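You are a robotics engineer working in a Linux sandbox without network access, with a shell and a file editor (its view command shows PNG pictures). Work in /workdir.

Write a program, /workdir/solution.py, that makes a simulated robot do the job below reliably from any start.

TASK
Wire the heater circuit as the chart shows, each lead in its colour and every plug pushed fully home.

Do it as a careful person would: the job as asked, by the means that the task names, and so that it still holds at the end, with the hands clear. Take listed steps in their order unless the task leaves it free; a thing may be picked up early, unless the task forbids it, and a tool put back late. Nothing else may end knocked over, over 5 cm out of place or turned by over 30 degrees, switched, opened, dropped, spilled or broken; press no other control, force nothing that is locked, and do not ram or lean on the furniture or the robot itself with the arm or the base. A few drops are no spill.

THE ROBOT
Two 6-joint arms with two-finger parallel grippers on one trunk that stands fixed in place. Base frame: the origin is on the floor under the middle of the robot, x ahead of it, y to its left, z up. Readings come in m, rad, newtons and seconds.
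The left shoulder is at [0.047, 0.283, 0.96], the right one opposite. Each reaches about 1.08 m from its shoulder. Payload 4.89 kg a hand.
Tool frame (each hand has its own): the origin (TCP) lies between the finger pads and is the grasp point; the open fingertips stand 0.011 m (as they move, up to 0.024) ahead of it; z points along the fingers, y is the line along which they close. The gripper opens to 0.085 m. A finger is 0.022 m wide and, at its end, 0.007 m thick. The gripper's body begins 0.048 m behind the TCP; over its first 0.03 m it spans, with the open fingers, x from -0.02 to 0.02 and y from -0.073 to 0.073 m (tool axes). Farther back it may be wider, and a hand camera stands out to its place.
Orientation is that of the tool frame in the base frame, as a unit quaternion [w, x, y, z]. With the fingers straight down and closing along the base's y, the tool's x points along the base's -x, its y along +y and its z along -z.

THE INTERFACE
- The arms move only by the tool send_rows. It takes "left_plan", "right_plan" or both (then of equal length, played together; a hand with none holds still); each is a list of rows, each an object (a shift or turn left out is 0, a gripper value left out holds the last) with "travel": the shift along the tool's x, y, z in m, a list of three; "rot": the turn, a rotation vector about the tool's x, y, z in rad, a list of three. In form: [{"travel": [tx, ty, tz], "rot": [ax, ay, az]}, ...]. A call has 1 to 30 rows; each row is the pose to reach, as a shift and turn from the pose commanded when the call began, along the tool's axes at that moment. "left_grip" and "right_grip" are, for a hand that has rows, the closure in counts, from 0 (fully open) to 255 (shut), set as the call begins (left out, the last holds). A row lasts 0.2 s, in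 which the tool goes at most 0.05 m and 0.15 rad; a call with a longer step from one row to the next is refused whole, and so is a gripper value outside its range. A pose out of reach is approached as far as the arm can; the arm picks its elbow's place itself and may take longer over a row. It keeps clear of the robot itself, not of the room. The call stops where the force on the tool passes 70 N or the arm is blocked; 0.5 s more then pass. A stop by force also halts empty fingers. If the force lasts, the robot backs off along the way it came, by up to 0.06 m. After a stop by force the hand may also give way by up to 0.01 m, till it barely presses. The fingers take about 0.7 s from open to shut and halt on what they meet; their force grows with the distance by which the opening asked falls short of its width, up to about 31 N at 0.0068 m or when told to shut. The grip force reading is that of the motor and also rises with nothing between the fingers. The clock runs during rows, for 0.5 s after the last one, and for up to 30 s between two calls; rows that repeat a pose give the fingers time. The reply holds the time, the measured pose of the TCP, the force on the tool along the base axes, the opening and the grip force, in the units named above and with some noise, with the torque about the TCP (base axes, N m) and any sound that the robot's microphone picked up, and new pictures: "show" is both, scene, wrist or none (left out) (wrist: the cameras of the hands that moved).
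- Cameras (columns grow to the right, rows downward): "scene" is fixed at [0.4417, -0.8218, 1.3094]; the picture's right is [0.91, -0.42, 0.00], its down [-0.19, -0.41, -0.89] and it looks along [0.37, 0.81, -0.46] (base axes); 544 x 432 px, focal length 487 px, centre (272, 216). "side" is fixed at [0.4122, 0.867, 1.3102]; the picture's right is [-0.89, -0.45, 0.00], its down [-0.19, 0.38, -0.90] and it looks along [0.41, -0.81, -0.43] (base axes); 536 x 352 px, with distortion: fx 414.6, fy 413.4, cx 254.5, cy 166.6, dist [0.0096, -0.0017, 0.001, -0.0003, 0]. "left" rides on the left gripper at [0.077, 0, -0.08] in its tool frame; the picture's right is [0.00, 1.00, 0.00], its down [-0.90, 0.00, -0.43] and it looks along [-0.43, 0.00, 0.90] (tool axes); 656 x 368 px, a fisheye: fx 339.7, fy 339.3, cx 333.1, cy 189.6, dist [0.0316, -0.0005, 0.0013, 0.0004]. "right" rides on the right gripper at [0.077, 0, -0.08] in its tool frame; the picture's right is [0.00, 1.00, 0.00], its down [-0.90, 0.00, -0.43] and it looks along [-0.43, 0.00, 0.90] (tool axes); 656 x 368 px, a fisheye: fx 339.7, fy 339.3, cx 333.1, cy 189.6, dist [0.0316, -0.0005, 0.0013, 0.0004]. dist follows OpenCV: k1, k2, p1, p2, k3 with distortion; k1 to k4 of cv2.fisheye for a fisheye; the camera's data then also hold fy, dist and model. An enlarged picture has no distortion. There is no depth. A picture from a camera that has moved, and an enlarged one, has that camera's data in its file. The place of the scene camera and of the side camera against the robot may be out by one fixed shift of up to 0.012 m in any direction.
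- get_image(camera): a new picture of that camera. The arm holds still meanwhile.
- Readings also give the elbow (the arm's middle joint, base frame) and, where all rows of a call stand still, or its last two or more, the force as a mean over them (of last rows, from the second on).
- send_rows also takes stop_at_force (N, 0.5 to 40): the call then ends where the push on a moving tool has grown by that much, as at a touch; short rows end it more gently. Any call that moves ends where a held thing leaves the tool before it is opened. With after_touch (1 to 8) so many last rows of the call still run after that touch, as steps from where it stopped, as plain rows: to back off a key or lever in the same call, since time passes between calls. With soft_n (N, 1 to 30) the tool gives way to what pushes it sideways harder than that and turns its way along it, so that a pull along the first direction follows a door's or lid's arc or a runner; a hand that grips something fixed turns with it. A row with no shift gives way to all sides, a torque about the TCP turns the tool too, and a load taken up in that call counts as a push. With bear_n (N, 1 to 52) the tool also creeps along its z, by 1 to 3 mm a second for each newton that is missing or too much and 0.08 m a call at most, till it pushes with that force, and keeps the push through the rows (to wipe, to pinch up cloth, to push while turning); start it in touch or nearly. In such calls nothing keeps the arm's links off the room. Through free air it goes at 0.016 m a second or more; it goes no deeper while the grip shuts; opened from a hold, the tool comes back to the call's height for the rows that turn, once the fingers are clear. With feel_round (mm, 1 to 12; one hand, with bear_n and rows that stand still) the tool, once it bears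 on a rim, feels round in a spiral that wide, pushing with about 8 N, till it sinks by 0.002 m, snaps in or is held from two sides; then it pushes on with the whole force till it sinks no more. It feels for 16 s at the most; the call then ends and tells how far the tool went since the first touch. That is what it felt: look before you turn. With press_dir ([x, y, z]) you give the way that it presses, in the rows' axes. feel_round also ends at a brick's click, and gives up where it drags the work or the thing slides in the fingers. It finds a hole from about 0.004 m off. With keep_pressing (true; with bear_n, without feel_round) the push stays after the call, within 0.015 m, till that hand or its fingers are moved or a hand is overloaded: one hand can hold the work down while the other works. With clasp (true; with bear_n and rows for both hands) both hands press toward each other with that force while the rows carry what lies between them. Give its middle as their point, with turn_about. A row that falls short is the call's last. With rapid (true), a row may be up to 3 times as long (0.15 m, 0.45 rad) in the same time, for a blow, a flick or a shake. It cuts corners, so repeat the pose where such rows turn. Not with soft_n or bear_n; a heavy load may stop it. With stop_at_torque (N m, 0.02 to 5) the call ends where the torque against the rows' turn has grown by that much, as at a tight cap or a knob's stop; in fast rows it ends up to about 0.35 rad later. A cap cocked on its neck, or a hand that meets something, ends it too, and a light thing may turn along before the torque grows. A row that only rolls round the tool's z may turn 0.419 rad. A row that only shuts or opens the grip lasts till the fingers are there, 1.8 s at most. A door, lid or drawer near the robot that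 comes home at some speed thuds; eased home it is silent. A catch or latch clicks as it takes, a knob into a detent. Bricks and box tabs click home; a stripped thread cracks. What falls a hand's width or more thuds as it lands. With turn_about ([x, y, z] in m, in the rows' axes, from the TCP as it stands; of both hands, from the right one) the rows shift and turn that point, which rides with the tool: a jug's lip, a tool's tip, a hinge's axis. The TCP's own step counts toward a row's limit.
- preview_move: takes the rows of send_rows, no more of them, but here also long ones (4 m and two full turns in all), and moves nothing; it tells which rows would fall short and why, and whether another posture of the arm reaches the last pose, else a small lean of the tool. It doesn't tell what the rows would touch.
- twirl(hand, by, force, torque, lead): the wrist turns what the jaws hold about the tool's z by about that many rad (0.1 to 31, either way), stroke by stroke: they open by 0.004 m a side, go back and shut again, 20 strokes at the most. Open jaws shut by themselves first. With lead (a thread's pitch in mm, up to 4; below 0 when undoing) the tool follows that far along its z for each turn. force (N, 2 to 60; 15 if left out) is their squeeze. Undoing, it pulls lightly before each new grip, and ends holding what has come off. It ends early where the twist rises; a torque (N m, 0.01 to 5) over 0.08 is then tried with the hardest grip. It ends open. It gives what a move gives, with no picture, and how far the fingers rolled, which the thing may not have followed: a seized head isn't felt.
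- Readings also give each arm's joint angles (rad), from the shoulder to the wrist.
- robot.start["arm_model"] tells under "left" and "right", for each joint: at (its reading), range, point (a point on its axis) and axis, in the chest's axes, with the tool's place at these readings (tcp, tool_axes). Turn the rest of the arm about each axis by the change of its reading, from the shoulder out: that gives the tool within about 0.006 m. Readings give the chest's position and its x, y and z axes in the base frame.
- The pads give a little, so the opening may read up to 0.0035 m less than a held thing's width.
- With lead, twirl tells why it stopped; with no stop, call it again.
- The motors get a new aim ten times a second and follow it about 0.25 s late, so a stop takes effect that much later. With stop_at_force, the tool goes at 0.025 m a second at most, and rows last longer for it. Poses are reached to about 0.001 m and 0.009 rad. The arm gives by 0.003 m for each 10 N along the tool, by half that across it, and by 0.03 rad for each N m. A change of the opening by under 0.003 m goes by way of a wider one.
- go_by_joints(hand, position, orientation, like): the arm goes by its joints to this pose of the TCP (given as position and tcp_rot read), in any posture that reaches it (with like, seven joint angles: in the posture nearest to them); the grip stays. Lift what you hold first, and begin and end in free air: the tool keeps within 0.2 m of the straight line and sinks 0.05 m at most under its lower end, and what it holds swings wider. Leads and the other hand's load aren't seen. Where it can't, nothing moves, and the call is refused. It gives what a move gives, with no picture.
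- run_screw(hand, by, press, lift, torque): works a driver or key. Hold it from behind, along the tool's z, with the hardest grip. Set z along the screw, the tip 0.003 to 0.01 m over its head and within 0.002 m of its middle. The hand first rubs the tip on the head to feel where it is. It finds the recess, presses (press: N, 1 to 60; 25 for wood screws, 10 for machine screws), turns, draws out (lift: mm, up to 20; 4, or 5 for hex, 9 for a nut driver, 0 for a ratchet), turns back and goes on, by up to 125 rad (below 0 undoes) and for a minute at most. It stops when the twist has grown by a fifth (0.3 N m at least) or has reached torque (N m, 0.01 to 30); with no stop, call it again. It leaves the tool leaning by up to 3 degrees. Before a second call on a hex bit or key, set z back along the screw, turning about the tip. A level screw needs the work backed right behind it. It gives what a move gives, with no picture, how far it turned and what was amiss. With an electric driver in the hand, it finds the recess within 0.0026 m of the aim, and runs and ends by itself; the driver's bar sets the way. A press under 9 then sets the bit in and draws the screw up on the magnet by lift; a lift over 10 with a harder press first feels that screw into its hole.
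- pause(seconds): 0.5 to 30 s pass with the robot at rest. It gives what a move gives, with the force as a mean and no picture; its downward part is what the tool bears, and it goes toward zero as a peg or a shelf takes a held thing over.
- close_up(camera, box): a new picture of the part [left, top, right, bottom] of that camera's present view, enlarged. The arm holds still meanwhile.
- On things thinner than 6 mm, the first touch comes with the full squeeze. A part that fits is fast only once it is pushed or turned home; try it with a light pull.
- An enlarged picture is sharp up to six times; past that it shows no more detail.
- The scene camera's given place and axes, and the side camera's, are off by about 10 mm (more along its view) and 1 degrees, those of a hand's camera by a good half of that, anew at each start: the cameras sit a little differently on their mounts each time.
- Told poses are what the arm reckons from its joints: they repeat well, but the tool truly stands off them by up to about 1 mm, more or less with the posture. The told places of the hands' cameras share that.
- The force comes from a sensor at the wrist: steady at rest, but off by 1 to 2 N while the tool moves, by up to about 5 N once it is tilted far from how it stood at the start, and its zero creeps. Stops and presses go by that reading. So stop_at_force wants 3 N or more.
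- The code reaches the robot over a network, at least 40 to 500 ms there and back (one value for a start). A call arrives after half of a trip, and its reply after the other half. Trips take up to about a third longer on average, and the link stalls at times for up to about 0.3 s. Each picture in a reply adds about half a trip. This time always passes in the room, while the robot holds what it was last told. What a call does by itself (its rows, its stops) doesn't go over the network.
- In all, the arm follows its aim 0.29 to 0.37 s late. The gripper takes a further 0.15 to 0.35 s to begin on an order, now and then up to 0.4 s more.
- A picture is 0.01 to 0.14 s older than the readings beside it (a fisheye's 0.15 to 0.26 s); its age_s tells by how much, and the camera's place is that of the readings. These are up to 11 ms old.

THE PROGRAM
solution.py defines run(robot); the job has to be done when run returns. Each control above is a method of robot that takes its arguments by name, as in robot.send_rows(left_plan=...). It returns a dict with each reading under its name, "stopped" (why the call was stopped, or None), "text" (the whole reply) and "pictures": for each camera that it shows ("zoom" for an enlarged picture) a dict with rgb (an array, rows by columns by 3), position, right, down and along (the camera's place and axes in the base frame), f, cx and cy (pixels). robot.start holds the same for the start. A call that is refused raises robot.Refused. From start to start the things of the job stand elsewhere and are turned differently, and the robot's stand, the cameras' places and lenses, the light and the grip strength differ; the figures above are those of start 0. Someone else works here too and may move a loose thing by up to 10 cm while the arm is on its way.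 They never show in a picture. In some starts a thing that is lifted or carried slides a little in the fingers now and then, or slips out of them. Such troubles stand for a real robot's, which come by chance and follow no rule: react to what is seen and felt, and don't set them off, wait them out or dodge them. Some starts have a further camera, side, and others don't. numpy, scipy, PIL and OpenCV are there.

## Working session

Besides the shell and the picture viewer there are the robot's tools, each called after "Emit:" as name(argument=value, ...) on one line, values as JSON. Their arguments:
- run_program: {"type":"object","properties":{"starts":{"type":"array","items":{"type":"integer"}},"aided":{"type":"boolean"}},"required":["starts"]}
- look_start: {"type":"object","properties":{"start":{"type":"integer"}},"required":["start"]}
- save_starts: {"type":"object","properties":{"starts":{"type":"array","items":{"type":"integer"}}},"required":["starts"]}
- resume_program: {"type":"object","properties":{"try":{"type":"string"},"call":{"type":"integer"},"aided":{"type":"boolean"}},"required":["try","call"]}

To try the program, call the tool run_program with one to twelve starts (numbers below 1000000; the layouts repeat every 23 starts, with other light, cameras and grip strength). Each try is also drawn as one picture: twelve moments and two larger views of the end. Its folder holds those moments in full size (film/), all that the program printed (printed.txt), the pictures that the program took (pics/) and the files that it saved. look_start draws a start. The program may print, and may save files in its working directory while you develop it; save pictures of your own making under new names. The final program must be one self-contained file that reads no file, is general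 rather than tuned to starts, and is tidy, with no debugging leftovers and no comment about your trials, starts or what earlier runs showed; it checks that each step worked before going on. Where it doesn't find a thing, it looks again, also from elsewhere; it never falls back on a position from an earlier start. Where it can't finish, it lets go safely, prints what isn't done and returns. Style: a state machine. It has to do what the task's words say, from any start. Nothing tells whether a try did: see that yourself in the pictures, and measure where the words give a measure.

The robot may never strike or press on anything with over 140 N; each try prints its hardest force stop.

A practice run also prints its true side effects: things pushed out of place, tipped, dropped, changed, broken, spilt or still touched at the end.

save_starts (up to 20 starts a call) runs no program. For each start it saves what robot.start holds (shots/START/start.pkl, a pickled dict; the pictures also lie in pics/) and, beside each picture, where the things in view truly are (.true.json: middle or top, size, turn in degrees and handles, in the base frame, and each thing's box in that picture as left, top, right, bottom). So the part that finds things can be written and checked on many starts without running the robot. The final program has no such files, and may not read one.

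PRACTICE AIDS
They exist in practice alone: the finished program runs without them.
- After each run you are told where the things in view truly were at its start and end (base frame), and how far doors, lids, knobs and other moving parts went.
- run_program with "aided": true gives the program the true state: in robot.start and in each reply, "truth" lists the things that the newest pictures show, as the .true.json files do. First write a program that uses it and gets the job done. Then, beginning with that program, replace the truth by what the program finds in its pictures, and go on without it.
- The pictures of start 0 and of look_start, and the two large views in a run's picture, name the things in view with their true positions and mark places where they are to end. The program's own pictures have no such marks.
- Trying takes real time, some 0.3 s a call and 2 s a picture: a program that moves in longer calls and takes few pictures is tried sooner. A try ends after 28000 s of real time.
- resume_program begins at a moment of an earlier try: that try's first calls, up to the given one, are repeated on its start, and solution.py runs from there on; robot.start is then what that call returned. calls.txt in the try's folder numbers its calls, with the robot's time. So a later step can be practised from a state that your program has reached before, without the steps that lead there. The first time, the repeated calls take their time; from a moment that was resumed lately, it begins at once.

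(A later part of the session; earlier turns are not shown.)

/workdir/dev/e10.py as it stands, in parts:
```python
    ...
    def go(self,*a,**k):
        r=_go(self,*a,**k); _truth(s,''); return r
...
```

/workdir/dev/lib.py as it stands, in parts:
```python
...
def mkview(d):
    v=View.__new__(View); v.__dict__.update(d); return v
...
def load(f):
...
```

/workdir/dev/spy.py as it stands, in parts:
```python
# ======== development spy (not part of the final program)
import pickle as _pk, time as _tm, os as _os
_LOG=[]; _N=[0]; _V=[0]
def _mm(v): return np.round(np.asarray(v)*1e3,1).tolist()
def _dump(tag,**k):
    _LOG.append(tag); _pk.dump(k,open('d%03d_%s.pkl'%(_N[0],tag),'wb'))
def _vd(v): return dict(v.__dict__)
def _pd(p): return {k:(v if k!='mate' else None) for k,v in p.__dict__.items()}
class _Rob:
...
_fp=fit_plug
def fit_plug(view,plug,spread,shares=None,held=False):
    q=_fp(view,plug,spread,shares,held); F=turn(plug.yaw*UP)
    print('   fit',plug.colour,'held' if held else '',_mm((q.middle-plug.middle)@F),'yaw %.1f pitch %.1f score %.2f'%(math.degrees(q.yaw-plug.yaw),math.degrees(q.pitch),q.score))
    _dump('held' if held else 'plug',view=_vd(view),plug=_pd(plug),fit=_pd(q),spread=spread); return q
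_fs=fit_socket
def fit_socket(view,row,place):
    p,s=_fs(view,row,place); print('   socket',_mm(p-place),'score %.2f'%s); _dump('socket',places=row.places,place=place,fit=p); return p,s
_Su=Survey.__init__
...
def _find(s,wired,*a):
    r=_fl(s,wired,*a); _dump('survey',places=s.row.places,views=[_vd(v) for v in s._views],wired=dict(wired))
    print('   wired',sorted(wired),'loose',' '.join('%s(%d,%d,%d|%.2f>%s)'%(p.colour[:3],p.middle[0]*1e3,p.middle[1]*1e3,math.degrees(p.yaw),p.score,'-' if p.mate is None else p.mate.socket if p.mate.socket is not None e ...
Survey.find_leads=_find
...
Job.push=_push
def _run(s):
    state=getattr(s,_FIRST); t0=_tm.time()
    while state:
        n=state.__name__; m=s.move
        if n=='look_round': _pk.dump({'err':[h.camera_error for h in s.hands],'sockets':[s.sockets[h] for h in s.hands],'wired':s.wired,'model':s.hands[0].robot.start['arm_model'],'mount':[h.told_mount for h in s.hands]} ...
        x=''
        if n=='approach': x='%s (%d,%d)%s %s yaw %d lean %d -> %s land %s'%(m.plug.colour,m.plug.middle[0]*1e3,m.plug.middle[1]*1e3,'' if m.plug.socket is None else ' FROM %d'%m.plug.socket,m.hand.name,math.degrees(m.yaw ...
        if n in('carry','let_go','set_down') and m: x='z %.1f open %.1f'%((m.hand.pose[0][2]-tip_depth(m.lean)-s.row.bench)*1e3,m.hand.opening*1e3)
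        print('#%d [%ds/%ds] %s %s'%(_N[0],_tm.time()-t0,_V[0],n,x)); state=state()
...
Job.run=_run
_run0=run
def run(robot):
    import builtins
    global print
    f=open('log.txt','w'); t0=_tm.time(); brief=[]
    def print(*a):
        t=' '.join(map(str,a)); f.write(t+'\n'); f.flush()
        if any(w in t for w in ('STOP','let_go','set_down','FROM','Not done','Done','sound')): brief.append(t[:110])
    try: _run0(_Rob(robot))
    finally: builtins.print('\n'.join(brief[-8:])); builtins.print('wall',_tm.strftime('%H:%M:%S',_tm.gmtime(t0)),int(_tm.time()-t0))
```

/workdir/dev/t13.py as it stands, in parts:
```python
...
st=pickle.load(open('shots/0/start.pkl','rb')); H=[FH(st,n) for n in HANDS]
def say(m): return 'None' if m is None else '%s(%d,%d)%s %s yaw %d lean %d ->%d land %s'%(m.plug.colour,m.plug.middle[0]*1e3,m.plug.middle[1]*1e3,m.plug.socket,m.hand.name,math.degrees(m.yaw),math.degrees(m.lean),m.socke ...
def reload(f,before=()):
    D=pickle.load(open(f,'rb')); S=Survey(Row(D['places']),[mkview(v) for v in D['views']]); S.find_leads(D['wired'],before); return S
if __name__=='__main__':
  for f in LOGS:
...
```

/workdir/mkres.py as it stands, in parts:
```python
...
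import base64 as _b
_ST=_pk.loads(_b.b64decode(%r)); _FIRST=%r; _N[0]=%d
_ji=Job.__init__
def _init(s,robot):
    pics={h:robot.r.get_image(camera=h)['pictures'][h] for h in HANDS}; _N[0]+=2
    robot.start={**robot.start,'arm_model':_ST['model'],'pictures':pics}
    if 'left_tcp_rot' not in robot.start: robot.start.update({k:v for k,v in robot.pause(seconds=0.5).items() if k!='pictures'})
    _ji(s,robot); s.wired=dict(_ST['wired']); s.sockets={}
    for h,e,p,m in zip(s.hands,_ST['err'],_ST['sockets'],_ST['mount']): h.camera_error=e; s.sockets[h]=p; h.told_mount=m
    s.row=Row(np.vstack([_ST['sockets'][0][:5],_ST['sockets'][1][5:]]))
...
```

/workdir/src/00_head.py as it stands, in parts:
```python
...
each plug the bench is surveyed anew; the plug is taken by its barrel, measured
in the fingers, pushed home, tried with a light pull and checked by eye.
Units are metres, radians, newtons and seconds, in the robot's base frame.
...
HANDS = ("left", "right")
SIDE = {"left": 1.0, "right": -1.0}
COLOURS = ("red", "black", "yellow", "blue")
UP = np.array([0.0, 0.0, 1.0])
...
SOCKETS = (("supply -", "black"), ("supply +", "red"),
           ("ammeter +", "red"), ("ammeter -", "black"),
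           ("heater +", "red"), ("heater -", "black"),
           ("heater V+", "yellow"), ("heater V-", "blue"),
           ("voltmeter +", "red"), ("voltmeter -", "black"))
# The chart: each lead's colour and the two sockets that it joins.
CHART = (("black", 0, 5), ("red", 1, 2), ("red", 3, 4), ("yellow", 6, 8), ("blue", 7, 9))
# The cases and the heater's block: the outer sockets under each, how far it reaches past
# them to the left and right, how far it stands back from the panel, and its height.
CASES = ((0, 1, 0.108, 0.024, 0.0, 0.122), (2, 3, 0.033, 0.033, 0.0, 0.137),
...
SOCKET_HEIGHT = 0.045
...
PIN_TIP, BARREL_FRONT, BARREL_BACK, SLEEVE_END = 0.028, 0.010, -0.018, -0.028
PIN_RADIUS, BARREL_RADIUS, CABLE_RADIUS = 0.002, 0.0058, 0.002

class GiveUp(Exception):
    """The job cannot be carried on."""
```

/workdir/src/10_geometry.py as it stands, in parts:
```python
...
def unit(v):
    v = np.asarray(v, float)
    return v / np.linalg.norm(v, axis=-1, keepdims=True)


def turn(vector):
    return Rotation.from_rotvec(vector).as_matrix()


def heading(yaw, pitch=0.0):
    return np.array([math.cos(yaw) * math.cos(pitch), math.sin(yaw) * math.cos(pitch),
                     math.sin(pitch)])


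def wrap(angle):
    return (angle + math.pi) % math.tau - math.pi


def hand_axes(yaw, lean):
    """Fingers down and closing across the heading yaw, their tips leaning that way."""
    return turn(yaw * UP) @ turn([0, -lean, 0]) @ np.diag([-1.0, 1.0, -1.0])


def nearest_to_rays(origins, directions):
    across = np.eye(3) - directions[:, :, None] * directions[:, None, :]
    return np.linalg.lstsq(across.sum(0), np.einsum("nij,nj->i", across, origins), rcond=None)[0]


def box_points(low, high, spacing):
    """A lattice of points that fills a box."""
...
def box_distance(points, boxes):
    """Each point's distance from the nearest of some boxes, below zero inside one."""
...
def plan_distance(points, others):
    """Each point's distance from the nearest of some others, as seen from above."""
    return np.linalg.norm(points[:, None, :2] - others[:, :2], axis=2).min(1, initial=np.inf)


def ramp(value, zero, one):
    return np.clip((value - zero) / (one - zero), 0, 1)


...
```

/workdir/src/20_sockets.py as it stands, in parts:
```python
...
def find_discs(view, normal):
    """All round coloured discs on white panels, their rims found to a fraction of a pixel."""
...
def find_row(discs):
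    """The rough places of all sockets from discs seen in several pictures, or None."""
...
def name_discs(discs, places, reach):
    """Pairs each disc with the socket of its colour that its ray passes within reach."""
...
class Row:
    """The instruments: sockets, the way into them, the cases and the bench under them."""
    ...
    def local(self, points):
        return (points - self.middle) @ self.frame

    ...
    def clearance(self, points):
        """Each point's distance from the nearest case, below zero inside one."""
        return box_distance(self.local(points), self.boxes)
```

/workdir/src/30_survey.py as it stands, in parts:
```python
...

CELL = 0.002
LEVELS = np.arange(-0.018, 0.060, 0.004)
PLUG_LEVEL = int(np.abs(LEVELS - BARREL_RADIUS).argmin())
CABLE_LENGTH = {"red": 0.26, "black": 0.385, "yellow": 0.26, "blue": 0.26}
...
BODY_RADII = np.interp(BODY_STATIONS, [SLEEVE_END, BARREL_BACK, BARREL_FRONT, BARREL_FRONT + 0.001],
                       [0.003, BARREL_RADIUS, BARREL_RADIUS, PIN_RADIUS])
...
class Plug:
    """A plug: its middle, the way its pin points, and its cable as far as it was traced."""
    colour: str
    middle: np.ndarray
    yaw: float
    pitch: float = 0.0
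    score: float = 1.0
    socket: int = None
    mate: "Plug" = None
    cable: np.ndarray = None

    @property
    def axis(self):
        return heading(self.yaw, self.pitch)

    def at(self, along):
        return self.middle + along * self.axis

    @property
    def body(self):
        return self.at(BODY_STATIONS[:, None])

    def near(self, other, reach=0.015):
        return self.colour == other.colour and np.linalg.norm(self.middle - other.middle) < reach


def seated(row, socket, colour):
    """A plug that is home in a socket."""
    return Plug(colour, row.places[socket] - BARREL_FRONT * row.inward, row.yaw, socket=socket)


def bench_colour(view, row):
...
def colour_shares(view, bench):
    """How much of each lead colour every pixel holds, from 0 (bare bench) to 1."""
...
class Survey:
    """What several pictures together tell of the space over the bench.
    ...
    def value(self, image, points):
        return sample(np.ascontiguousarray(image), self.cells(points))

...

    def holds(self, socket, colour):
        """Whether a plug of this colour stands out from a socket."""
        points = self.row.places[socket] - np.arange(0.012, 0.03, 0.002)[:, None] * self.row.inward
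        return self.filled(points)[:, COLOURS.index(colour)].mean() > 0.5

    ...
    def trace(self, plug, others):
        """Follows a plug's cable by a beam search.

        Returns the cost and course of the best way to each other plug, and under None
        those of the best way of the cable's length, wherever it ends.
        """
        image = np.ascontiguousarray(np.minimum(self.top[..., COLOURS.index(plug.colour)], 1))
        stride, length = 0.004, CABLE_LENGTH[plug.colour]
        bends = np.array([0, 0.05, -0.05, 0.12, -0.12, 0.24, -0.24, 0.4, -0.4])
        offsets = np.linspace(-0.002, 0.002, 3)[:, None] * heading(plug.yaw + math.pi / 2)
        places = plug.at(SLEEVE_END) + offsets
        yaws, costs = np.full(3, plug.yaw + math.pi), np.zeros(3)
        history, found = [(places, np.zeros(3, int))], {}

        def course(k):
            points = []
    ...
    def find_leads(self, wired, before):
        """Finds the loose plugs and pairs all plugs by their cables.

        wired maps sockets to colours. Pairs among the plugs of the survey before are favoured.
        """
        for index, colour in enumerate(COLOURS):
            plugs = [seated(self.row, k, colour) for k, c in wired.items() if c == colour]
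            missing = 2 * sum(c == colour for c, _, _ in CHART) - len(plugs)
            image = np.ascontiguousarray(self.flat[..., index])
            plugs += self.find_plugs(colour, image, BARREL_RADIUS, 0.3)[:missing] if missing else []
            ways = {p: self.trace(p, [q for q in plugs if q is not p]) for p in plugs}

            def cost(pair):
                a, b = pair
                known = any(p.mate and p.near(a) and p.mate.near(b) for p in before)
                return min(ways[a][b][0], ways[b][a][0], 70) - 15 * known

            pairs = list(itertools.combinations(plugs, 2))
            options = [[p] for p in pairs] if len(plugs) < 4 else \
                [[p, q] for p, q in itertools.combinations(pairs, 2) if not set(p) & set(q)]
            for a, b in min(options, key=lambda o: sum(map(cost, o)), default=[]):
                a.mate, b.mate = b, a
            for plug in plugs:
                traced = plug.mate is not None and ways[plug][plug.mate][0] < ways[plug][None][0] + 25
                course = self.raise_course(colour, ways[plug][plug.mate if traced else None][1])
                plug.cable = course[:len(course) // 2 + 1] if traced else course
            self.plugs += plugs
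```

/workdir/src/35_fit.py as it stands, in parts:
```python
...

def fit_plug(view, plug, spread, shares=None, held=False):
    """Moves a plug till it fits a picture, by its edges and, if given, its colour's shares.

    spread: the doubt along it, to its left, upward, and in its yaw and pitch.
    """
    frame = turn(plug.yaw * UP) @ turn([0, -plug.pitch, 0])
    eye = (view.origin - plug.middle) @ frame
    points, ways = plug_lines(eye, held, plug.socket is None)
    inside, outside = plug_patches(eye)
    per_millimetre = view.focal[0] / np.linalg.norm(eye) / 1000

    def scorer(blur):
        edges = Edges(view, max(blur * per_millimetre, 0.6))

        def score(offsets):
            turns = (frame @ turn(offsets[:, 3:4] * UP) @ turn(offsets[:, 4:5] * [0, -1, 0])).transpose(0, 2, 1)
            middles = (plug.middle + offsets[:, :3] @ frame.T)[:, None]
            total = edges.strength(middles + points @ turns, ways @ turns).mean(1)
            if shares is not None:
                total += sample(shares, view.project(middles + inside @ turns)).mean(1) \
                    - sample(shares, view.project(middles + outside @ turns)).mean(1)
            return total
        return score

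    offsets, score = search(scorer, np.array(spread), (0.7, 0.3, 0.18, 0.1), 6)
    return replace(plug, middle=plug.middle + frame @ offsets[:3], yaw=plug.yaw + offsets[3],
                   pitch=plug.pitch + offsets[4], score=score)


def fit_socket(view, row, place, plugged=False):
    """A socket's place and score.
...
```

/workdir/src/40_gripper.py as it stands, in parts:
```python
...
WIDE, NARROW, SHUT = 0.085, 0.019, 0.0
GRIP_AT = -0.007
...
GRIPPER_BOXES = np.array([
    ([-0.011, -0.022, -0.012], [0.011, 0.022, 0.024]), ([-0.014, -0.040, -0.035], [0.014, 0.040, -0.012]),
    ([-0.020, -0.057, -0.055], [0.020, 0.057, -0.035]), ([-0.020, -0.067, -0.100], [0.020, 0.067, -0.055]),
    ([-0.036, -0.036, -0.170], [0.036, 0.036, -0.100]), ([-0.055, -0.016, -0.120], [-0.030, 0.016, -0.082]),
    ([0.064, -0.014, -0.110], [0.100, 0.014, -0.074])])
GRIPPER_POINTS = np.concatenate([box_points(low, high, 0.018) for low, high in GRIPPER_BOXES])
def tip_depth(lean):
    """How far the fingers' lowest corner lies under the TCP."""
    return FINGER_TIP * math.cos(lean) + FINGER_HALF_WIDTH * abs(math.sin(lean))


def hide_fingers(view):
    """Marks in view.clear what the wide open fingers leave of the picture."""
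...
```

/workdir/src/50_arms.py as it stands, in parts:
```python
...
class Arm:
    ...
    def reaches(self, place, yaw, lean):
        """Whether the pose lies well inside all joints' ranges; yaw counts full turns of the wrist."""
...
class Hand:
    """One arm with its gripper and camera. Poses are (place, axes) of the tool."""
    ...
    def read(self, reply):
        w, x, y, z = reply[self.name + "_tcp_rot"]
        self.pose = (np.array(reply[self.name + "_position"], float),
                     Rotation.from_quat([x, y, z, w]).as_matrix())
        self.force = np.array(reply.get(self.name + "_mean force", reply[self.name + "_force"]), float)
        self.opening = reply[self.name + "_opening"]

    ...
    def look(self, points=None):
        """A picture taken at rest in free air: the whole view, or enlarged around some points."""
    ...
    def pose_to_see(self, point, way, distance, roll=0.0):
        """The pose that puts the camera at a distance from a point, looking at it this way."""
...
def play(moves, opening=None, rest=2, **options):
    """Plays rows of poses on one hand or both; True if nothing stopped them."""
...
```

```bash
cd /workdir && cp -r src /tmp/src_v1 && python3 - <<'E'
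def sub(f,a,b):
    s=open(f).read(); assert s.count(a)==1,(f,a,s.count(a)); open(f,'w').write(s.replace(a,b))
sub('src/00_head.py','''

class GiveUp(Exception):
    """The job cannot be carried on."""
''','''# The widest gap between barrel and panel at which a plug counts as home.
HOME_GAP = 0.0007
''')
sub('src/00_head.py','''in the fingers, pushed home, tried with a light pull and checked by eye.''','''in the fingers, pushed home against a set force and checked in a close view.''')
sub('src/00_head.py','''("blue", 7, 9))
''','''("blue", 7, 9))
LEAD_COLOUR = {socket: colour for colour, *pair in CHART for socket in pair}
''')
sub('src/10_geometry.py','''def nearest_to_rays(origins, directions):
    across = np.eye(3) - directions[:, :, None] * directions[:, None, :]
    return np.linalg.lstsq(across.sum(0), np.einsum("nij,nj->i", across, origins), rcond=None)[0]


''','')
f='src/30_survey.py'
sub(f,'''    """A plug: its middle, the way its pin points, and its cable as far as it was traced."""''','''    """A plug: its middle, the way its pin points, and its cable as far as it was traced.

    One that is in a socket has a gap to the panel; its mate is the lead's other end.
    """''')
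sub(f,'''    socket: int = None
''','''    socket: int = None
    gap: float = 0.0
''')
sub(f,'''def seated(row, socket, colour):
    """A plug that is home in a socket."""
    return Plug(colour, row.places[socket] - BARREL_FRONT * row.inward, row.yaw, socket=socket)
''','''def seated(row, socket, gap=0.0):
    """The plug that belongs in a socket, when it is in there."""
    return Plug(LEAD_COLOUR[socket], row.places[socket] - (BARREL_FRONT + gap) * row.inward, row.yaw,
                socket=socket, gap=gap)
''')
sub(f,'''    def holds(self, socket, colour):
        """Whether a plug of this colour stands out from a socket."""''','''    def holds(self, socket):
        """Whether a plug of the right colour stands out from a socket."""''')
sub(f,"COLOURS.index(colour)].mean() > 0.5","COLOURS.index(LEAD_COLOUR[socket])].mean() > 0.5")
sub(f,"wired maps sockets to colours.","wired maps sockets to their plugs' gaps.")
sub(f,"[seated(self.row, k, colour) for k, c in wired.items() if c == colour]","[seated(self.row, k, gap) for k, gap in wired.items() if LEAD_COLOUR[k] == colour]")
f='src/35_fit.py'
sub(f,'''def fit_plug(view, plug, spread, shares=None, held=False):
    """Moves a plug till it fits a picture, by its edges and, if given, its colour's shares.

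    spread: the doubt along it, to its left, upward, and in its yaw and pitch.
    """''','''def fit_plug(view, row, plug, spread, held=False):
    """Moves a plug till it fits a picture, by its edges and, unless it is held, by its colour.

    spread: the doubt along it, to its left, upward, and in its yaw and pitch.
    """
    shares = None if held else colour_shares(view, bench_colour(view, row))[..., COLOURS.index(plug.colour)].copy()''')
sub(f,"            if shares is not None:","            if not held:")
E
cat > src/60_plan.py <<'E'
# ---------------------------------------------------------------- choosing the next plug

LEANS, CABLE_LEAN = (0.26, 0.17, 0.35, 0.43), 0.05
CARRY_HEIGHT = 0.09
STAND_OFF = PIN_TIP + 0.014
# A lead that hangs from a level plug has its other end so far behind that plug, and
# so much further down than its cable is long.
HANG_BACK, HANG_EXTRA = 0.085, 0.035


@dataclass
class Grip:
    """How a plug sits in the fingers: its middle in the tool frame, and the lean that levels it."""
    offset: np.ndarray
    lean: float

    @classmethod
    def of(cls, plug, pose):
        place, axes = pose
        return cls((plug.middle - place) @ axes, math.asin(axes[:, 2] @ heading(plug.yaw)) - plug.pitch)

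    def pose(self, middle, yaw):
        """The tool's pose that puts the plug's middle there, level and pointing that way."""
        axes = hand_axes(yaw, self.lean)
        return middle - axes @ self.offset, axes


@dataclass
class Move:
    """A plug, the hand that takes it with this yaw and lean, and its way to a socket.

    The route holds the plug's places and yaws. landing is where its other end is to be laid.
    A move with no socket is a tug: its plug stands for the piece of cable that is pulled.
    """
    plug: Plug
    hand: Hand
    yaw: float
    lean: float
    route: list
    socket: int = None
    landing: np.ndarray = None


def grasp_pose(plug, lean, bench):
    """The fingers across the barrel, their tips as low as the bench allows."""
    axes, spot = hand_axes(plug.yaw, lean), plug.at(GRIP_AT)
    floor = max(bench, spot[2] - 0.008)
    return spot - (floor + tip_depth(lean) - spot[2]) / math.cos(lean) * axes[:, 2], axes


def swept_distance(points, pose):
    """How far points are from the space that the gripper sweeps on its way down to a pose."""
    below = points[:, None] - np.arange(0, 0.065, 0.005)[:, None] * UP
    return box_distance((below - pose[0]) @ pose[1], GRIPPER_BOXES).min(1, initial=np.inf)


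def plug_clearance(plug, pose):
    return (swept_distance(plug.body, pose) - BODY_RADII).min()


def case_clearance(row, pose):
    return row.clearance(pose[0] + GRIPPER_POINTS @ pose[1].T).min()


def wrist_yaws(yaw):
    """The ways round to a heading that the wrist has room for."""
    return [way for way in (yaw, yaw - math.copysign(math.tau, yaw)) if abs(way) < 3.6]


class Planner:
    """Weighs the plugs of a survey against each other. setbacks are the moves that went wrong."""

    def __init__(self, survey, hands, setbacks):
        self.survey, self.row, self.hands, self.setbacks = survey, survey.row, hands, setbacks
        self.plugs = survey.plugs
        self.loose = [p for p in self.plugs if p.socket is None]
        self.taken = {p.socket: p for p in self.plugs if p.socket is not None}

    def targets(self, plug):
        """The sockets that a plug may go to, each with the one for its lead's other end."""
        pairs = [(a, b) for colour, a, b in CHART if colour == plug.colour]
        pairs += [(b, a) for a, b in pairs]
        if plug.mate and plug.mate.socket is not None:
            return [(a, b) for a, b in pairs if b == plug.mate.socket and a not in self.taken]
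        pairs = [pair for pair in pairs if all(self.taken.get(k, plug) is plug for k in pair)]
        rivals = [p for p in self.loose if p.colour == plug.colour and p not in (plug, plug.mate)]
        if len(pairs) > 2 and rivals:
            leftmost = np.mean([p.middle[1] for p in rivals]) < (plug.middle[1] + (plug.mate or plug).middle[1]) / 2
            pairs = pairs[0::2] if leftmost else pairs[1::2]
        return pairs

    def blocked(self, plug, pose, wired):
        """Whether the cases or these wired plugs keep the tool from a pose, or the plug from rising."""
        close = [p for p in wired if p is not plug and np.linalg.norm(p.middle - plug.middle) < 0.13]
        return case_clearance(self.row, pose) < 0.003 or any(
            plug_clearance(p, pose) < 0.002 or plan_distance(plug.body, p.body).min() < 0.012 for p in close)

    def hindrance(self, plug, pose):
        """What it costs to take a plug with the tool at this pose, for all that is in the way."""
        if self.blocked(plug, pose, self.taken.values()):
            return math.inf
        cost = 0.0
        for other in self.plugs:
            cable = other.cable[plan_distance(other.cable, plug.middle[None]) < 0.12]
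            cost += min(ramp(swept_distance(cable, pose), 0.005, 0.001).sum() * 0.6, 6)
            if other is not plug:
                cost += 16 * ramp(plug_clearance(other, pose), 0.002, -0.003)
        return cost

    def regret(self, plug):
        """What it costs to try again where it went wrong before."""
        return 6 * sum(move.plug.near(plug) for move in self.setbacks)

    def unrest(self, spots, lead):
        """How bad each spot is for a loose plug to lie on till it is picked up."""
        cost = 10 * ramp(self.row.clearance(spots), 0.11, 0.05) \
            + 12 * ramp(self.survey.value(self.survey.margin, spots), 0.06, 0.015)
        for other in self.plugs:
            if other not in lead:
                wired = other.socket is not None
                cost += 7 * ramp(plan_distance(spots, other.body), 0.075 if wired else 0.06, 0.02)
                cost += (5 if wired else 2) * ramp(plan_distance(spots, other.cable), 0.05, 0.01)
        for move in self.setbacks:
            if move.landing is not None:
                cost += 4 * ramp(plan_distance(spots, move.landing[None]), 0.07, 0.02)
        return cost

    def burial(self, plug, pair):
        """What it costs that the wired lead will hang over loose plugs of others, or shut them in."""
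        wired = [*self.taken.values(), *(seated(self.row, k) for k in pair)]
        ends = self.row.local(self.row.places[list(pair)])[:, 1]
        depth = 0.03 + (CABLE_LENGTH[plug.colour] - 0.5 * np.ptp(ends)) / 2
        others = [p for p in self.loose if p not in (plug, plug.mate)]
        places = {p: self.row.local(p.middle) for p in others}
        under = [p for p, (x, y, _) in places.items() if x > -depth and abs(y - ends.mean()) < np.ptp(ends) / 2 + 0.04]
        shut = [p for p in others if all(self.blocked(p, grasp_pose(p, lean, self.row.bench), wired) for lean in LEANS)]
        return sum(4 if p.mate in under else 1.5 for p in under) \
            + sum(1.5 if p.mate in others and p.mate not in shut else 10 for p in shut)

    def landings(self, plug, pair):
        """Where the other end may lie, with the cost, the best first; None leaves it where it is."""
        mate, row, length = plug.mate, self.row, CABLE_LENGTH[plug.colour]
        if plug.gap > HOME_GAP or mate and mate.socket is not None:
            return [(0.0, None)]
        here, there = row.local(row.places[list(pair)])[:, 1]
        x, y = np.meshgrid(np.arange(-0.20, -0.119, 0.02), np.arange(-length + 0.04, length - 0.039, 0.02))
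        x, y = x[np.abs(y) > 0.095], y[np.abs(y) > 0.095]
        spots = row.place(x, here + y, 0.0)
        costs = 3 + self.unrest(spots, (plug, mate)) + 1.5 * (y * (there - here) < 0) \
            + 6 * np.abs(np.abs(y) - 0.6 * length) + 8 * ramp(-np.sign(row.places[pair[1], 1]) * spots[:, 1], 0.03, 0.12)
        options = [(costs[k], spots[k]) for k in np.argsort(costs)[:24:3]]
        if mate and plug.socket is None:
            span = plan_distance(row.place(np.array([-0.04, -0.09]), here, 0.0), mate.middle[None])
            if span.min() > 0.08 and span.max() < length - 0.045:
                options.append((self.unrest(mate.middle[None], (plug, mate))[0], None))
        return sorted(options, key=lambda option: option[0])

    def route(self, plug, yaw, socket, landing):
        """The plug's places and yaws from where it is to just before a socket."""
        row = self.row
        x, y, _ = row.local(plug.middle)
        goal, swing = row.local(row.places[socket])[1], yaw - row.yaw
        way = []
        if plug.socket is not None:
            x = -STAND_OFF
            way.append((x, y, SOCKET_HEIGHT, swing))
        lane = -0.06 - 0.013 * abs(swing)
        way.append((x, y, CARRY_HEIGHT, swing))
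        if landing is None:
            way += [(min(x, lane), y, CARRY_HEIGHT, swing),
                    ((min(x, lane) + lane) / 2, (y + goal) / 2, CARRY_HEIGHT, swing / 2)]
        else:
            x, spot, _ = row.local(landing) + [HANG_BACK, 0, 0]
            touch = CABLE_LENGTH[plug.colour] + HANG_EXTRA
            way += [(min(x, lane), y, 0.18, swing / 2), (x, y, touch + 0.055, 0), (x, spot, touch + 0.055, 0),
                    (x, spot, touch - 0.045, 0)]
        way += [(-0.06, goal, CARRY_HEIGHT, 0), (-STAND_OFF, goal, SOCKET_HEIGHT + 0.012, 0),
                (-STAND_OFF, goal, SOCKET_HEIGHT, 0)]
        if plug.gap > HOME_GAP:
            del way[1:]
        return [(row.place(x, y, height), row.yaw + swing) for x, y, height, swing in way]

    def passable(self, hand, grip, route):
        """Whether the arm gets along a route, clear of the cases."""
        for (start, first), (end, last) in zip(route, route[1:]):
            for share in (0.25, 0.5, 0.75, 1):
                pose = grip.pose(start + share * (end - start), first + share * (last - first))
                if case_clearance(self.row, pose) < 0.004:
                    return False
        return all(hand.arm.reaches(grip.pose(middle, yaw)[0], yaw, grip.lean) for middle, yaw in route)

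    def moves(self, plug, pair):
        """The first way found to bring a plug to the first socket of a pair, with its cost."""
        row, socket = self.row, pair[0]
        poses = {lean: grasp_pose(plug, lean, row.bench) for lean in LEANS}
        hindrances = {lean: self.hindrance(plug, pose) + 3 * abs(lean - LEANS[0]) for lean, pose in poses.items()}
        hands = sorted(self.hands, key=lambda h: -SIDE[h.name] * (plug.middle[1] + row.places[socket, 1]))
        grasps = [(hand, lean, yaw) for lean in sorted(LEANS, key=hindrances.get) if hindrances[lean] < 14
                  for hand in hands for yaw in wrist_yaws(plug.yaw)
                  if hand.arm.reaches(poses[lean][0], yaw, lean)
                  and hand.arm.reaches(Grip.of(plug, poses[lean]).pose(row.places[socket], row.yaw)[0], row.yaw, lean)]
        for cost, landing in self.landings(plug, pair):
            for hand, lean, yaw in grasps:
                route = self.route(plug, yaw, socket, landing)
                if self.passable(hand, Grip.of(plug, poses[lean]), route):
                    return cost + hindrances[lean], Move(plug, hand, yaw, lean, route, socket, landing)
        return math.inf, None

    def best_move(self):
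        """Finishes a lead before it starts another, and lays a lead anew only as a last resort."""
        options = []
        for plug in self.plugs:
            cost = self.regret(plug) + 10 * ramp(plug.score, 0.6, 0.3)
            if plug.gap > HOME_GAP:
                options.append((cost, plug, (plug.socket, None)))
                continue
            for pair in self.targets(plug):
                if plug.socket is not None:
                    options.append((cost + 13 + 3 * (pair[0] != plug.socket), plug, pair))
                elif plug.mate and plug.mate.socket is not None:
                    options.append((cost, plug, pair))
                else:
                    way = abs(plug.middle[1] - self.row.places[pair[0], 1])
                    options.append((cost + 14 + self.burial(plug, pair) + 4 * way, plug, pair))
        least, best = math.inf, None
        for cost, plug, pair in sorted(options, key=lambda option: option[0]):
            if cost < least:
                extra, move = self.moves(plug, pair)
                if cost + extra < least:
                    least, best = cost + extra, move
        return best

    def slack(self, plug, spots, used=0.0):
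        """What it costs to bring a lead to these spots, held so far from a plug, if its mate is wired."""
        if not plug.mate or plug.mate.socket is None:
            return np.zeros(len(spots))
        span = plan_distance(spots, plug.mate.at(SLEEVE_END)[None]) + used
        return 30 * ramp(span - CABLE_LENGTH[plug.colour], -0.07, -0.02)

    def best_tug(self):
        """Draws a plug that cannot be taken out into the open by its cable."""
        ways = np.array([heading(yaw) for yaw in np.arange(0, math.tau, math.tau / 12)])
        shifts = np.concatenate([0.05 * ways, 0.08 * ways])
        options = []
        for plug in self.loose:
            unrest = self.unrest(plug.middle + shifts, (plug, plug.mate)) + 10 * ramp(plug.score, 0.6, 0.3)
            for k in range(4, min(len(plug.cable) - 2, 36), 3):
                way = unit((plug.cable[k - 2] - plug.cable[k + 2]) * [1, 1, 0])
                piece = Plug(plug.colour, plug.cable[k] - GRIP_AT * way, math.atan2(way[1], way[0]))
                place, axes = grasp_pose(piece, CABLE_LEAN, self.row.bench)
                costs = unrest + self.slack(plug, piece.middle + shifts, k * STRIDE) + 3 * unit(shifts) @ way \
                    + 25 * k * STRIDE + self.regret(piece) + 2 * self.hindrance(piece, (place, axes))
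                for cost, shift in sorted(zip(costs, shifts), key=lambda option: option[0])[:3]:
                    cost += sum(self.hindrance(replace(piece, middle=piece.middle + step), (place + step, axes))
                                for step in (shift / 2, shift)) / 2
                    options.append((cost, piece, shift, Grip.of(piece, (place, axes))))
        for cost, piece, shift, grip in sorted(options, key=lambda option: option[0]):
            hand = self.hands[int(piece.middle[1] < 0)]
            for yaw in wrist_yaws(piece.yaw) if cost < math.inf else ():
                route = [(piece.middle + step, yaw) for step in (0.01 * UP, 0.01 * UP + shift, 0.003 * UP + shift)]
                if self.passable(hand, grip, route):
                    return Move(piece, hand, yaw, CABLE_LEAN, route)
        return None

    def resting_place(self, plug, near):
        """A free spot on the bench for a plug that is in the fingers."""
        x, y = np.meshgrid(np.arange(-0.19, -0.099, 0.015), self.row.local(near)[1] + np.arange(-0.1, 0.101, 0.02))
        spots = self.row.place(x.ravel(), y.ravel(), 0.0)
        costs = self.unrest(spots, (plug, plug.mate)) + self.slack(plug, spots) + 20 * plan_distance(spots, near[None])
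        return spots[costs.argmin()]
E
python3 - <<'E'
f='/workdir/src/30_survey.py'; s=open(f).read()
s=s.replace("CELL = 0.002\n","CELL, STRIDE = 0.002, 0.004\n").replace("stride, length = 0.004, CABLE_LENGTH[plug.colour]","length = CABLE_LENGTH[plug.colour]").replace("stride","STRIDE")
open(f,'w').write(s)
E
cat > src/70_job.py <<'E'
# ---------------------------------------------------------------- the job

# Survey poses of the left hand (x, y, z, lean); the right hand's are their mirror images.
INNER, MIDDLE, OUTER = (0.62, 0.11, 1.015, 0.17), (0.757, 0.26, 1.02, 0.0), (0.62, 0.42, 1.015, 0.17)
# Shifts of those poses, for looking again from elsewhere.
OUTLOOKS = ((0.0, 0.0, 0.0), (-0.05, 0.03, 0.03), (0.03, -0.03, 0.05), (-0.09, 0.0, 0.08))
# Calibration views of a socket: yaw, tilt downward, roll and distance of the camera.
CALIBRATION_VIEWS = ((0, 0.8, 0, 0.24), (-0.45, 0.9, -0.5, 0.24), (-0.45, 0.6, 0.5, 0.22), (0, 0.45, 0, 0.2),
                     (0.45, 0.6, -0.5, 0.22), (0.45, 0.9, 0.5, 0.24), (0, 0.7, 0, 0.17))
# The doubt about a plug's pose (see fit_plug): on the bench, in a socket, and in the fingers
# as it was taken, after a slide, and after its tip has touched the panel.
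LYING, SEATED = (0.005, 0.004, 0.001, 0.08, 0.03), (0.004, 0.0005, 0.0002, 0.02, 0.015)
HELD, SLID = (0.002, 0.0012, 0.0007, 0.015, 0.04), (0.006, 0.0012, 0.005, 0.015, 0.22)
TOUCHED = (0.0005, 0.0012, 0.004, 0.015, 0.15)
CRUISE_HEIGHT, HOVER_HEIGHT = 0.22, 0.06
PIN_LENGTH = PIN_TIP - BARREL_FRONT
ARM_STIFFNESS, HOME_FORCE = 3300.0, 20.0
MOST_ROUNDS, MOST_MISSES = 45, 3


def survey_pose(hand, pose, outlook=0):
    x, y, z, lean = pose
    return np.array([x, SIDE[hand.name] * y, z]) + OUTLOOKS[outlook], hand_axes(0, lean)


def fly(paths, **options):
    """Moves hands briskly through the free air above the instruments; True if nothing stopped them."""
    return play({hand: hand.rows(path, 0.09, 0.27) for hand, path in paths.items()}, rapid=True, **options)


class Job:
    """The state machine. Each state is a method that returns the next state.

    calibrate -> look_round -> inspect -> choose -> approach -> grasp -> carry -> align -> insert
    -> release -> look_round, till choose finds all plugs home and leads to finish. A step that
    fails leads to set_down if a plug is in the fingers, else to let_go, and on to look_round.
    """

    def __init__(self, robot):
        self.hands = [Hand(robot, name) for name in HANDS]
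        self.row = self.survey = self.planner = None
        self.sockets = {}       # hand -> the sockets' places as that hand sees them
        self.wired = {}         # socket -> the gap between its plug and the panel
        self.plugs = []
        self.setbacks = []
        self.move = self.grip = self.hole = self.trouble = None
        self.outlook = self.rounds = self.misses = 0
        self.touched = False

    # ---- steps that the states share

    def above(self, place):
        return np.array([place[0], place[1], max(place[2], self.row.bench + CRUISE_HEIGHT)])

    def visit(self, hand, path, **options):
        """Flies one hand along a path while the other makes way."""
        other = self.hands[hand is self.hands[0]]
        return fly({hand: path, other: [survey_pose(other, OUTER)]}, **options)

    def sweep(self):
        """Pictures of the whole bench, three from each hand."""
        views = {hand: [] for hand in self.hands}
        stations = [(INNER, OUTER), (MIDDLE, MIDDLE), (OUTER, INNER)]
        if self.move and self.move.hand.name == "left":
            stations = stations[1:] + stations[:1]
        for poses in stations:
            fly({hand: [survey_pose(hand, pose, self.outlook)] for hand, pose in zip(self.hands, poses)}, opening=WIDE)
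            for hand in self.hands:
                views[hand].append(hide_fingers(hand.look()))
        return views

    def elsewhere(self, state, trouble):
        """Goes back to a state that looks, this time from other places, while there are any."""
        self.outlook += 1
        if self.outlook < len(OUTLOOKS):
            return state
        self.trouble = trouble
        return self.finish

    def measure_gap(self, socket):
        """How far a socket's plug stands off its panel, from a close view; None if it has no plug."""
        row, hand = self.row, self.hands[int(self.row.places[socket, 1] < 0)]
        place = self.sockets[hand][socket]
        for side in (0.0, 0.3, -0.3):
            self.visit(hand, [hand.pose_to_see(place - 0.01 * row.inward, heading(row.yaw + side, -0.95), 0.26)])
            view = hand.look(np.array([place + 0.014 * UP, place - 0.045 * row.inward]))
            hole, score = fit_socket(view, row, place, plugged=True)
            home = replace(seated(row, socket), middle=hole - BARREL_FRONT * row.inward)
            plug = fit_plug(view, row, home, SEATED)
            if score > 0.55 and plug.score > 0.95:
                return (home.middle - plug.middle) @ row.inward
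            if fit_socket(view, row, place)[1] > 0.6:
                break
        return None

    def tip_at(self, depth):
        """The pose that puts the pin's tip so deep into its socket."""
        return self.grip.pose(self.hole + (depth - PIN_TIP) * self.row.inward, self.row.yaw)

    def push(self, free, *depths):
        """Aims the pin's tip at these depths in turn. Returns the force against it and its true depth."""
        hand = self.move.hand
        hand.go(*map(self.tip_at, depths), step=0.003)
        tip = hand.pose[0] + hand.pose[1] @ self.grip.offset + PIN_TIP * self.row.inward
        return (free - hand.force) @ self.row.inward, (tip - self.hole) @ self.row.inward

    def holding(self):
        """Whether the opening matches what the move is to hold."""
        radius = CABLE_RADIUS if self.move.socket is None else BARREL_RADIUS
        return -0.003 < self.move.hand.opening - 2 * radius < 0.002

    # ---- states

    def calibrate(self):
        views = self.sweep()
        discs = {hand: [d for view in views[hand] for d in find_discs(view, heading(0))] for hand in self.hands}
        places = find_row(sum(discs.values(), []))
        if places is None:
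            return self.elsewhere(self.calibrate, "the sockets were not found")
        yaw = Row(places).yaw
        for hand, socket in zip(self.hands[::-1], (6, 2)):
            for turned, tilt, roll, distance in CALIBRATION_VIEWS:
                fly({hand: [hand.pose_to_see(places[socket], heading(yaw + turned, -tilt), distance, roll)]})
                discs[hand] += find_discs(hand.look(), heading(yaw))
            fly({hand: [survey_pose(hand, OUTER)]}, rest=0)
            hand.camera_error, self.sockets[hand], miss = calibrate(name_discs(discs[hand], places, 0.025), places)
            if miss > 0.0006:
                return self.elsewhere(self.calibrate, "a camera could not be calibrated")
        left, right = (self.sockets[hand] for hand in self.hands)
        self.row = Row(np.vstack([left[:5], right[5:]]))
        self.outlook = 0
        return self.look_round

    def look_round(self):
        self.rounds += 1
        if self.trouble or self.rounds > MOST_ROUNDS:
            self.trouble = self.trouble or "too many attempts failed"
            return self.finish
        self.survey = Survey(self.row, sum(self.sweep().values(), []))
        return self.inspect

    def inspect(self):
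        """Looks closely at the sockets last worked on or in doubt, and at all once all are wired."""
        sockets = range(len(SOCKETS))
        worked = (self.move.socket, self.move.plug.socket) if self.move else ()
        due = [k for k in sockets if k in worked or self.survey.holds(k) != (k in self.wired)]
        if len({*due, *self.wired}) == len(SOCKETS):
            due = sockets
        for socket in due:
            self.wired[socket] = self.measure_gap(socket)
            if self.wired[socket] is None:
                del self.wired[socket]
        return self.choose

    def choose(self):
        self.survey.find_leads(self.wired, self.plugs)
        self.plugs = self.survey.plugs
        if not self.undone():
            return self.finish
        self.planner = Planner(self.survey, self.hands, self.setbacks)
        self.move = self.planner.best_move() or (self.planner.best_tug() if self.outlook else None)
        if self.move is None:
            return self.elsewhere(self.look_round, "no plug can be taken")
        self.outlook = self.misses = 0
        self.touched = False
        return self.approach

    def approach(self):
        """Hovers over the plug and measures where it lies now."""
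        move, hand = self.move, self.move.hand
        place, axes = grasp_pose(move.plug, move.lean, self.row.bench)
        halfway = (hand.aim[0] + self.above(place)) / 2, hand_axes(move.yaw / 2, move.lean)
        if not (self.visit(hand, [halfway, (self.above(place), axes)], opening=NARROW, rest=0)
                and hand.go((place + HOVER_HEIGHT * UP, axes), rest=1)):
            return self.let_go
        if move.socket is not None:
            plug = fit_plug(hand.look(), self.row, move.plug, LYING)
            if plug.score < 0.8:
                return self.let_go
            move.yaw += plug.yaw - move.plug.yaw
            move.plug = plug
        return self.grasp

    def grasp(self):
        """Feels its way down to the bench, or goes down beside a wired plug, and shuts the fingers."""
        move, hand = self.move, self.move.hand
        place, axes = grasp_pose(move.plug, move.lean, self.row.bench)
        if not hand.go((place + 0.03 * UP, axes), (place + 0.015 * UP, axes), rest=0):
            return self.let_go
        feel = 0.005 * (move.plug.socket is None)
        rows = [(place + height * UP, axes) for height in np.r_[0.012:0.004:-0.003, 0.0045:-feel - 0.001:-0.0015]]
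        touched = not play({hand: rows}, rest=0, stop_at_force=4)
        if hand.pose[0][2] > place[2] + 0.0065:
            return self.let_go
        hand.go((hand.pose[0] + 0.0005 * UP if touched else place, axes), opening=SHUT, rest=2)
        if not self.holding():
            return self.let_go
        self.grip = Grip.of(move.plug, hand.pose)
        self.grip.offset[1] = 0.0
        return self.carry

    def carry(self):
        move, hand = self.move, self.move.hand
        poses = [self.grip.pose(middle, yaw) for middle, yaw in move.route]
        rows = hand.rows(poses[:1], 0.005 if move.plug.socket is not None else 0.02)
        rows += hand.rows(poses[1:], 0.008 if move.socket is None else 0.03, start=poses[0])
        arrived = play({hand: rows})
        if move.socket is None or not self.holding():
            return self.let_go
        return self.align if arrived else self.set_down

    def align(self):
        """Measures the plug in the fingers and its socket in one picture."""
        move, hand, row = self.move, self.move.hand, self.row
        place, axes = hand.pose
        guess = Plug(move.plug.colour, place + axes @ self.grip.offset, row.yaw)
        socket = self.sockets[hand][move.socket]
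        view = hand.look(np.array([guess.at(SLEEVE_END - 0.008), socket + 0.013 * UP]))
        plug = fit_plug(view, row, guess, TOUCHED if self.touched else HELD, held=True)
        slid = fit_plug(view, row, guess, SLID, held=True)
        if slid.score > plug.score + 0.05:
            plug = slid
        hole, score = fit_socket(view, row, socket)
        self.hole = hole if score > 0.5 else socket
        grip = Grip.of(plug, view.tool)
        home = grip.pose(self.hole - BARREL_FRONT * row.inward, row.yaw)
        if plug.score < 0.35 or grip.lean > 0.6 or case_clearance(row, home) < 0.002:
            return self.set_down
        self.grip = grip
        return self.insert

    def insert(self):
        """Enters the socket in short stages, then pushes till the plug stands firm at full depth."""
        hand = self.move.hand
        free = hand.force
        force, depth = self.push(free, -0.005, 0.005)
        if force < 8:
            force, depth = self.push(free, 0.011)
        if force < 8:
            aim = PIN_LENGTH + 0.001
            for _ in range(3):
                aim += (HOME_FORCE - force) / ARM_STIFFNESS
                force, depth = self.push(free, aim)
                if force > HOME_FORCE - 5:
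                    break
        if not self.holding():
            return self.let_go
        if depth > PIN_LENGTH - 0.004:
            hand.go((hand.pose[0] + 0.0006 * self.row.inward, hand.pose[1]), rest=0)
            return self.release
        self.touched = abs(depth) < 0.006
        if self.touched:
            self.grip.offset -= depth * self.row.inward @ hand.pose[1]
        self.push(free, PIN_TIP - STAND_OFF)
        self.misses += 1
        return self.align if self.misses < MOST_MISSES else self.set_down

    def set_down(self):
        """Lays the plug in the fingers on a free spot of the bench."""
        hand = self.move.hand
        place, axes = hand.aim
        offset = axes @ self.grip.offset
        spot = self.planner.resting_place(self.move.plug, place + offset) - offset
        height = max(place[2], spot[2] + CARRY_HEIGHT)
        hand.go((np.r_[place[:2], height], axes), (np.r_[spot[:2], height], axes), (spot + 0.04 * UP, axes), step=0.02)
        hand.go((np.r_[hand.aim[0][:2], spot[2]], axes), step=0.002, rest=0, stop_at_force=5)
        return self.let_go

    def let_go(self):
        self.setbacks.append(self.move)
        return self.release

    def release(self):
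        """Opens the fingers and takes the hand straight up."""
        hand = self.move.hand
        hand.go(hand.aim, opening=NARROW, rest=0)
        self.grip = None
        place, axes = hand.aim
        yaw = self.move.yaw + wrap(math.atan2(-axes[0, 1], axes[1, 1]) - self.move.yaw)
        rows = hand.rows([(place + 0.02 * UP, axes)], 0.01)
        rows += hand.rows([(self.above(place + 0.02 * UP), axes)], 0.045, start=rows[-1])
        play({hand: rows}, rest=0)
        if 2.5 < abs(yaw) < 4:
            fly({hand: [(hand.aim[0], hand_axes(yaw / 2, self.move.lean))]}, rest=0)
        return self.look_round

    def finish(self):
        fly({hand: [survey_pose(hand, OUTER)] for hand in self.hands}, opening=WIDE)
        return self.report

    def report(self):
        undone = self.undone()
        print(f"Not done ({self.trouble}): {'; '.join(undone)}" if undone else "Done: all ten plugs are home.")

    def undone(self):
        """The leads of the chart that were not seen to join their sockets with both plugs home."""
        joined = {(p.socket, p.mate.socket) for p in self.plugs if p.mate and max(p.gap, p.mate.gap) <= HOME_GAP}
        return [f"the {colour} lead from {SOCKETS[a][0]} to {SOCKETS[b][0]}"
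                for colour, a, b in CHART if (a, b) not in joined]

    def refused(self, refusal):
        """The state to go on with after a refused call: put down what is held, then end."""
        first, self.trouble = self.trouble is None, f"a call was refused: {refusal}"
        if not first:
            return self.report
        return self.set_down if self.grip else self.release if self.move else self.finish


def run(robot):
    job = Job(robot)
    state = job.calibrate
    while state:
        try:
            state = state()
        except robot.Refused as refusal:
            state = job.refused(refusal)
E
python3 - <<'E'
f='/workdir/dev/spy.py'; s=open(f).read()
s=s.replace('''def fit_plug(view,plug,spread,shares=None,held=False):
    q=_fp(view,plug,spread,shares,held); F=turn(plug.yaw*UP)
    print('   fit',plug.colour,'held' if held else '',''','''def fit_plug(view,row,plug,spread,held=False):
    q=_fp(view,row,plug,spread,held); F=turn(plug.yaw*UP); tag={LYING:'plug',SEATED:'seat',HELD:'held',SLID:'slid',TOUCHED:'touched'}[spread]
    print('   fit',plug.colour,tag,plug.socket if tag=='seat' else '',''')
s=s.replace("_dump('held' if held else 'plug',view=_vd(view),plug=_pd(plug),fit=_pd(q),spread=spread); return q","_dump(tag,view=None if tag=='slid' else _vd(view),plug=_pd(plug),fit=_pd(q),spread=spread,places=row.places); return q")
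s=s.replace('''def fit_socket(view,row,place):
    p,s=_fs(view,row,place);''','''def fit_socket(view,row,place,**k):
    p,s=_fs(view,row,place,**k);''')
s=s.replace("print('   wired',sorted(wired),","print('   wired',' '.join('%d:%.1f'%(k,wired[k]*1e3) for k in sorted(wired)),")
a=s.index('def _run(s):'); b=s.index('_run0=run')
s=s[:a]+'''def _wrap(n):
    f=getattr(Job,n)
    def g(s):
        m=s.move
        if n=='look_round': _pk.dump({'err':[h.camera_error for h in s.hands],'sockets':[s.sockets[h] for h in s.hands],'wired':s.wired,'model':s.hands[0].robot.start['arm_model'],'mount':[h.told_mount for h in s.hands]},open('state%03d.pkl'%_N[0],'wb'))
        x=''
        if n=='approach': x='%s (%d,%d)%s %s yaw %d lean %d -> %s land %s'%(m.plug.colour,m.plug.middle[0]*1e3,m.plug.middle[1]*1e3,'' if m.plug.socket is None else ' FROM %d gap %.1f'%(m.plug.socket,m.plug.gap*1e3),m.hand.name,math.degrees(m.yaw),math.degrees(m.lean),m.socket if m.socket is not None else 'TUG %s'%_mm(m.route[-1][0]-m.plug.middle),None if m.landing is None else np.round(m.landing[:2]*1e3).astype(int).tolist())
        if n in('carry','let_go','set_down') and m: x='z %.1f open %.1f'%((m.hand.pose[0][2]-tip_depth(m.lean)-s.row.bench)*1e3,m.hand.opening*1e3)
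        if n=='align' and s.misses: x='MISS %d'%s.misses
        print('#%d [%ds/%ds] %s %s'%(_N[0],_tm.time()-_T0[0],_V[0],n,x)); return f(s)
    setattr(Job,n,g)
_T0=[0]
for _n in 'calibrate look_round inspect choose approach grasp carry align insert set_down let_go release finish'.split(): _wrap(_n)
'''+s[b:]
s=s.replace("f=open('log.txt','w'); t0=_tm.time(); brief=[]","f=open('log.txt','w'); t0=_T0[0]=_tm.time(); brief=[]")
s=s.replace("'Done','sound')): brief.append(t[:110])","'Done','sound','MISS','TUG')): brief.append(re.sub(r' \\[.*?\\]','',t,1)[:60 if t[0]!='N' else 200])")
s=s.replace("import pickle as _pk,","import re, pickle as _pk,").replace("builtins.print('\\n'.join(brief[-8:])); builtins.print('wall',_tm.strftime('%H:%M:%S',_tm.gmtime(t0)),int(_tm.time()-t0))","builtins.print(len(brief),'; '.join(brief[-3:]),int(_tm.time()-t0))")
open(f,'w').write(s)
f='/workdir/mkres.py'; s=open(f).read()
s=s.replace("_FIRST=%r; _N[0]=%d","_FIRST=%r; _N[0]=%d; Job.calibrate=lambda s:getattr(s,_FIRST)").replace("s.wired=dict(_ST['wired'])","s.wired={k:0.0 for k in _ST['wired']}")
open(f,'w').write(s)
f='/workdir/dev/t13.py'; s=open(f).read()
s=s[:s.index("if __name__")].replace("S.find_leads(D['wired'],before)","S.find_leads({k:0.0 if isinstance(g,str) else g for k,g in D['wired'].items()},before)").replace("->%d land","->%s land")
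open(f,'w').write(s)
E
cat > dev/t17.py <<'E'
exec(open('dev/t13.py').read())
for f in ['runs/015_start17/d%03d_survey.pkl'%n for n in (53,101,149,196,244,253)]+['runs/015_start0/d265_survey.pkl']:
    S=reload(f); Pl=Planner(S,H,[]); t=time.time(); m=Pl.best_move(); t1=time.time(); g=Pl.best_tug()
    print(f[-22:-11],'%.1f'%(t1-t),say(m),'| tug %.1f'%(time.time()-t1),say(g),g and np.round((g.route[-1][0]-g.plug.middle)*1e3))
for f in sorted(glob.glob('runs/016*/d*seat*90.pkl')):
    D=pickle.load(open(f,'rb')); v=mkview(D['view']); row=Row(D['places'])
    hole,sc=fit_socket(v,row,D['place'],True)
    p=Plug(D['colour'],hole-BARREL_FRONT*row.inward,row.yaw,socket=D['k']); q=fit_plug(v,row,p,SEATED)
    print(f[-14:],'%.2f %5.2f (%.2f) open %.2f'%(sc,(p.middle-q.middle)@row.inward*1e3,q.score,fit_socket(v,row,D['place'])[1]))
E
python3 dev/t17.py
```

```text
tart17/d053 1.0 blue(862,-248)None right yaw 0 lean 14 ->7 land [ 768. -359.] | tug 2.3 red(693,364)None left yaw -22 lean 2 ->None land None [-40.  69.   3.]
tart17/d101 1.8 red(865,135)None left yaw 7 lean 14 ->4 land [711. 120.] | tug 1.8 red(693,363)None left yaw -22 lean 2 ->None land None [-40.  69.   3.]
tart17/d149 1.6 red(750,342)None left yaw -22 lean 14 ->1 land None | tug 1.3 red(611,292)None left yaw -83 lean 2 ->None land None [25. 43.  3.]
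tart17/d196 1.2 yellow(947,-530)None right yaw -15 lean 14 ->8 land [ 709. -184.] | tug 1.0 black(764,72)None left yaw 9 lean 2 ->None land None [-69.  40.   3.]
tart17/d244 0.1 None | tug 0.6 black(764,72)None left yaw 9 lean 2 ->None land None [-69.  40.   3.]
tart17/d253 0.1 None | tug 0.3 black(764,72)None left yaw 6 lean 2 ->None land None [-69.  40.   3.]
start0/d265 0.1 red(878,-30)4 left yaw 0 lean 14 ->4 land [708. 169.] | tug 0.3 red(712,-25)None right yaw 150 lean 2 ->None land None [ 69. -40.   3.]
5_seat1_90.pkl 0.80 -0.01 (1.40) open 0.29
9_seat2_90.pkl 0.79  1.65 (1.34) open 0.16
3_seat3_90.pkl 0.87  0.00 (1.50) open 0.35
7_seat4_90.pkl 0.79  0.07 (1.44) open 0.18
2_seat7_90.pkl 0.77 -0.06 (1.46) open 0.29
6_seat9_90.pkl 0.86 -0.15 (1.53) open 0.40
```

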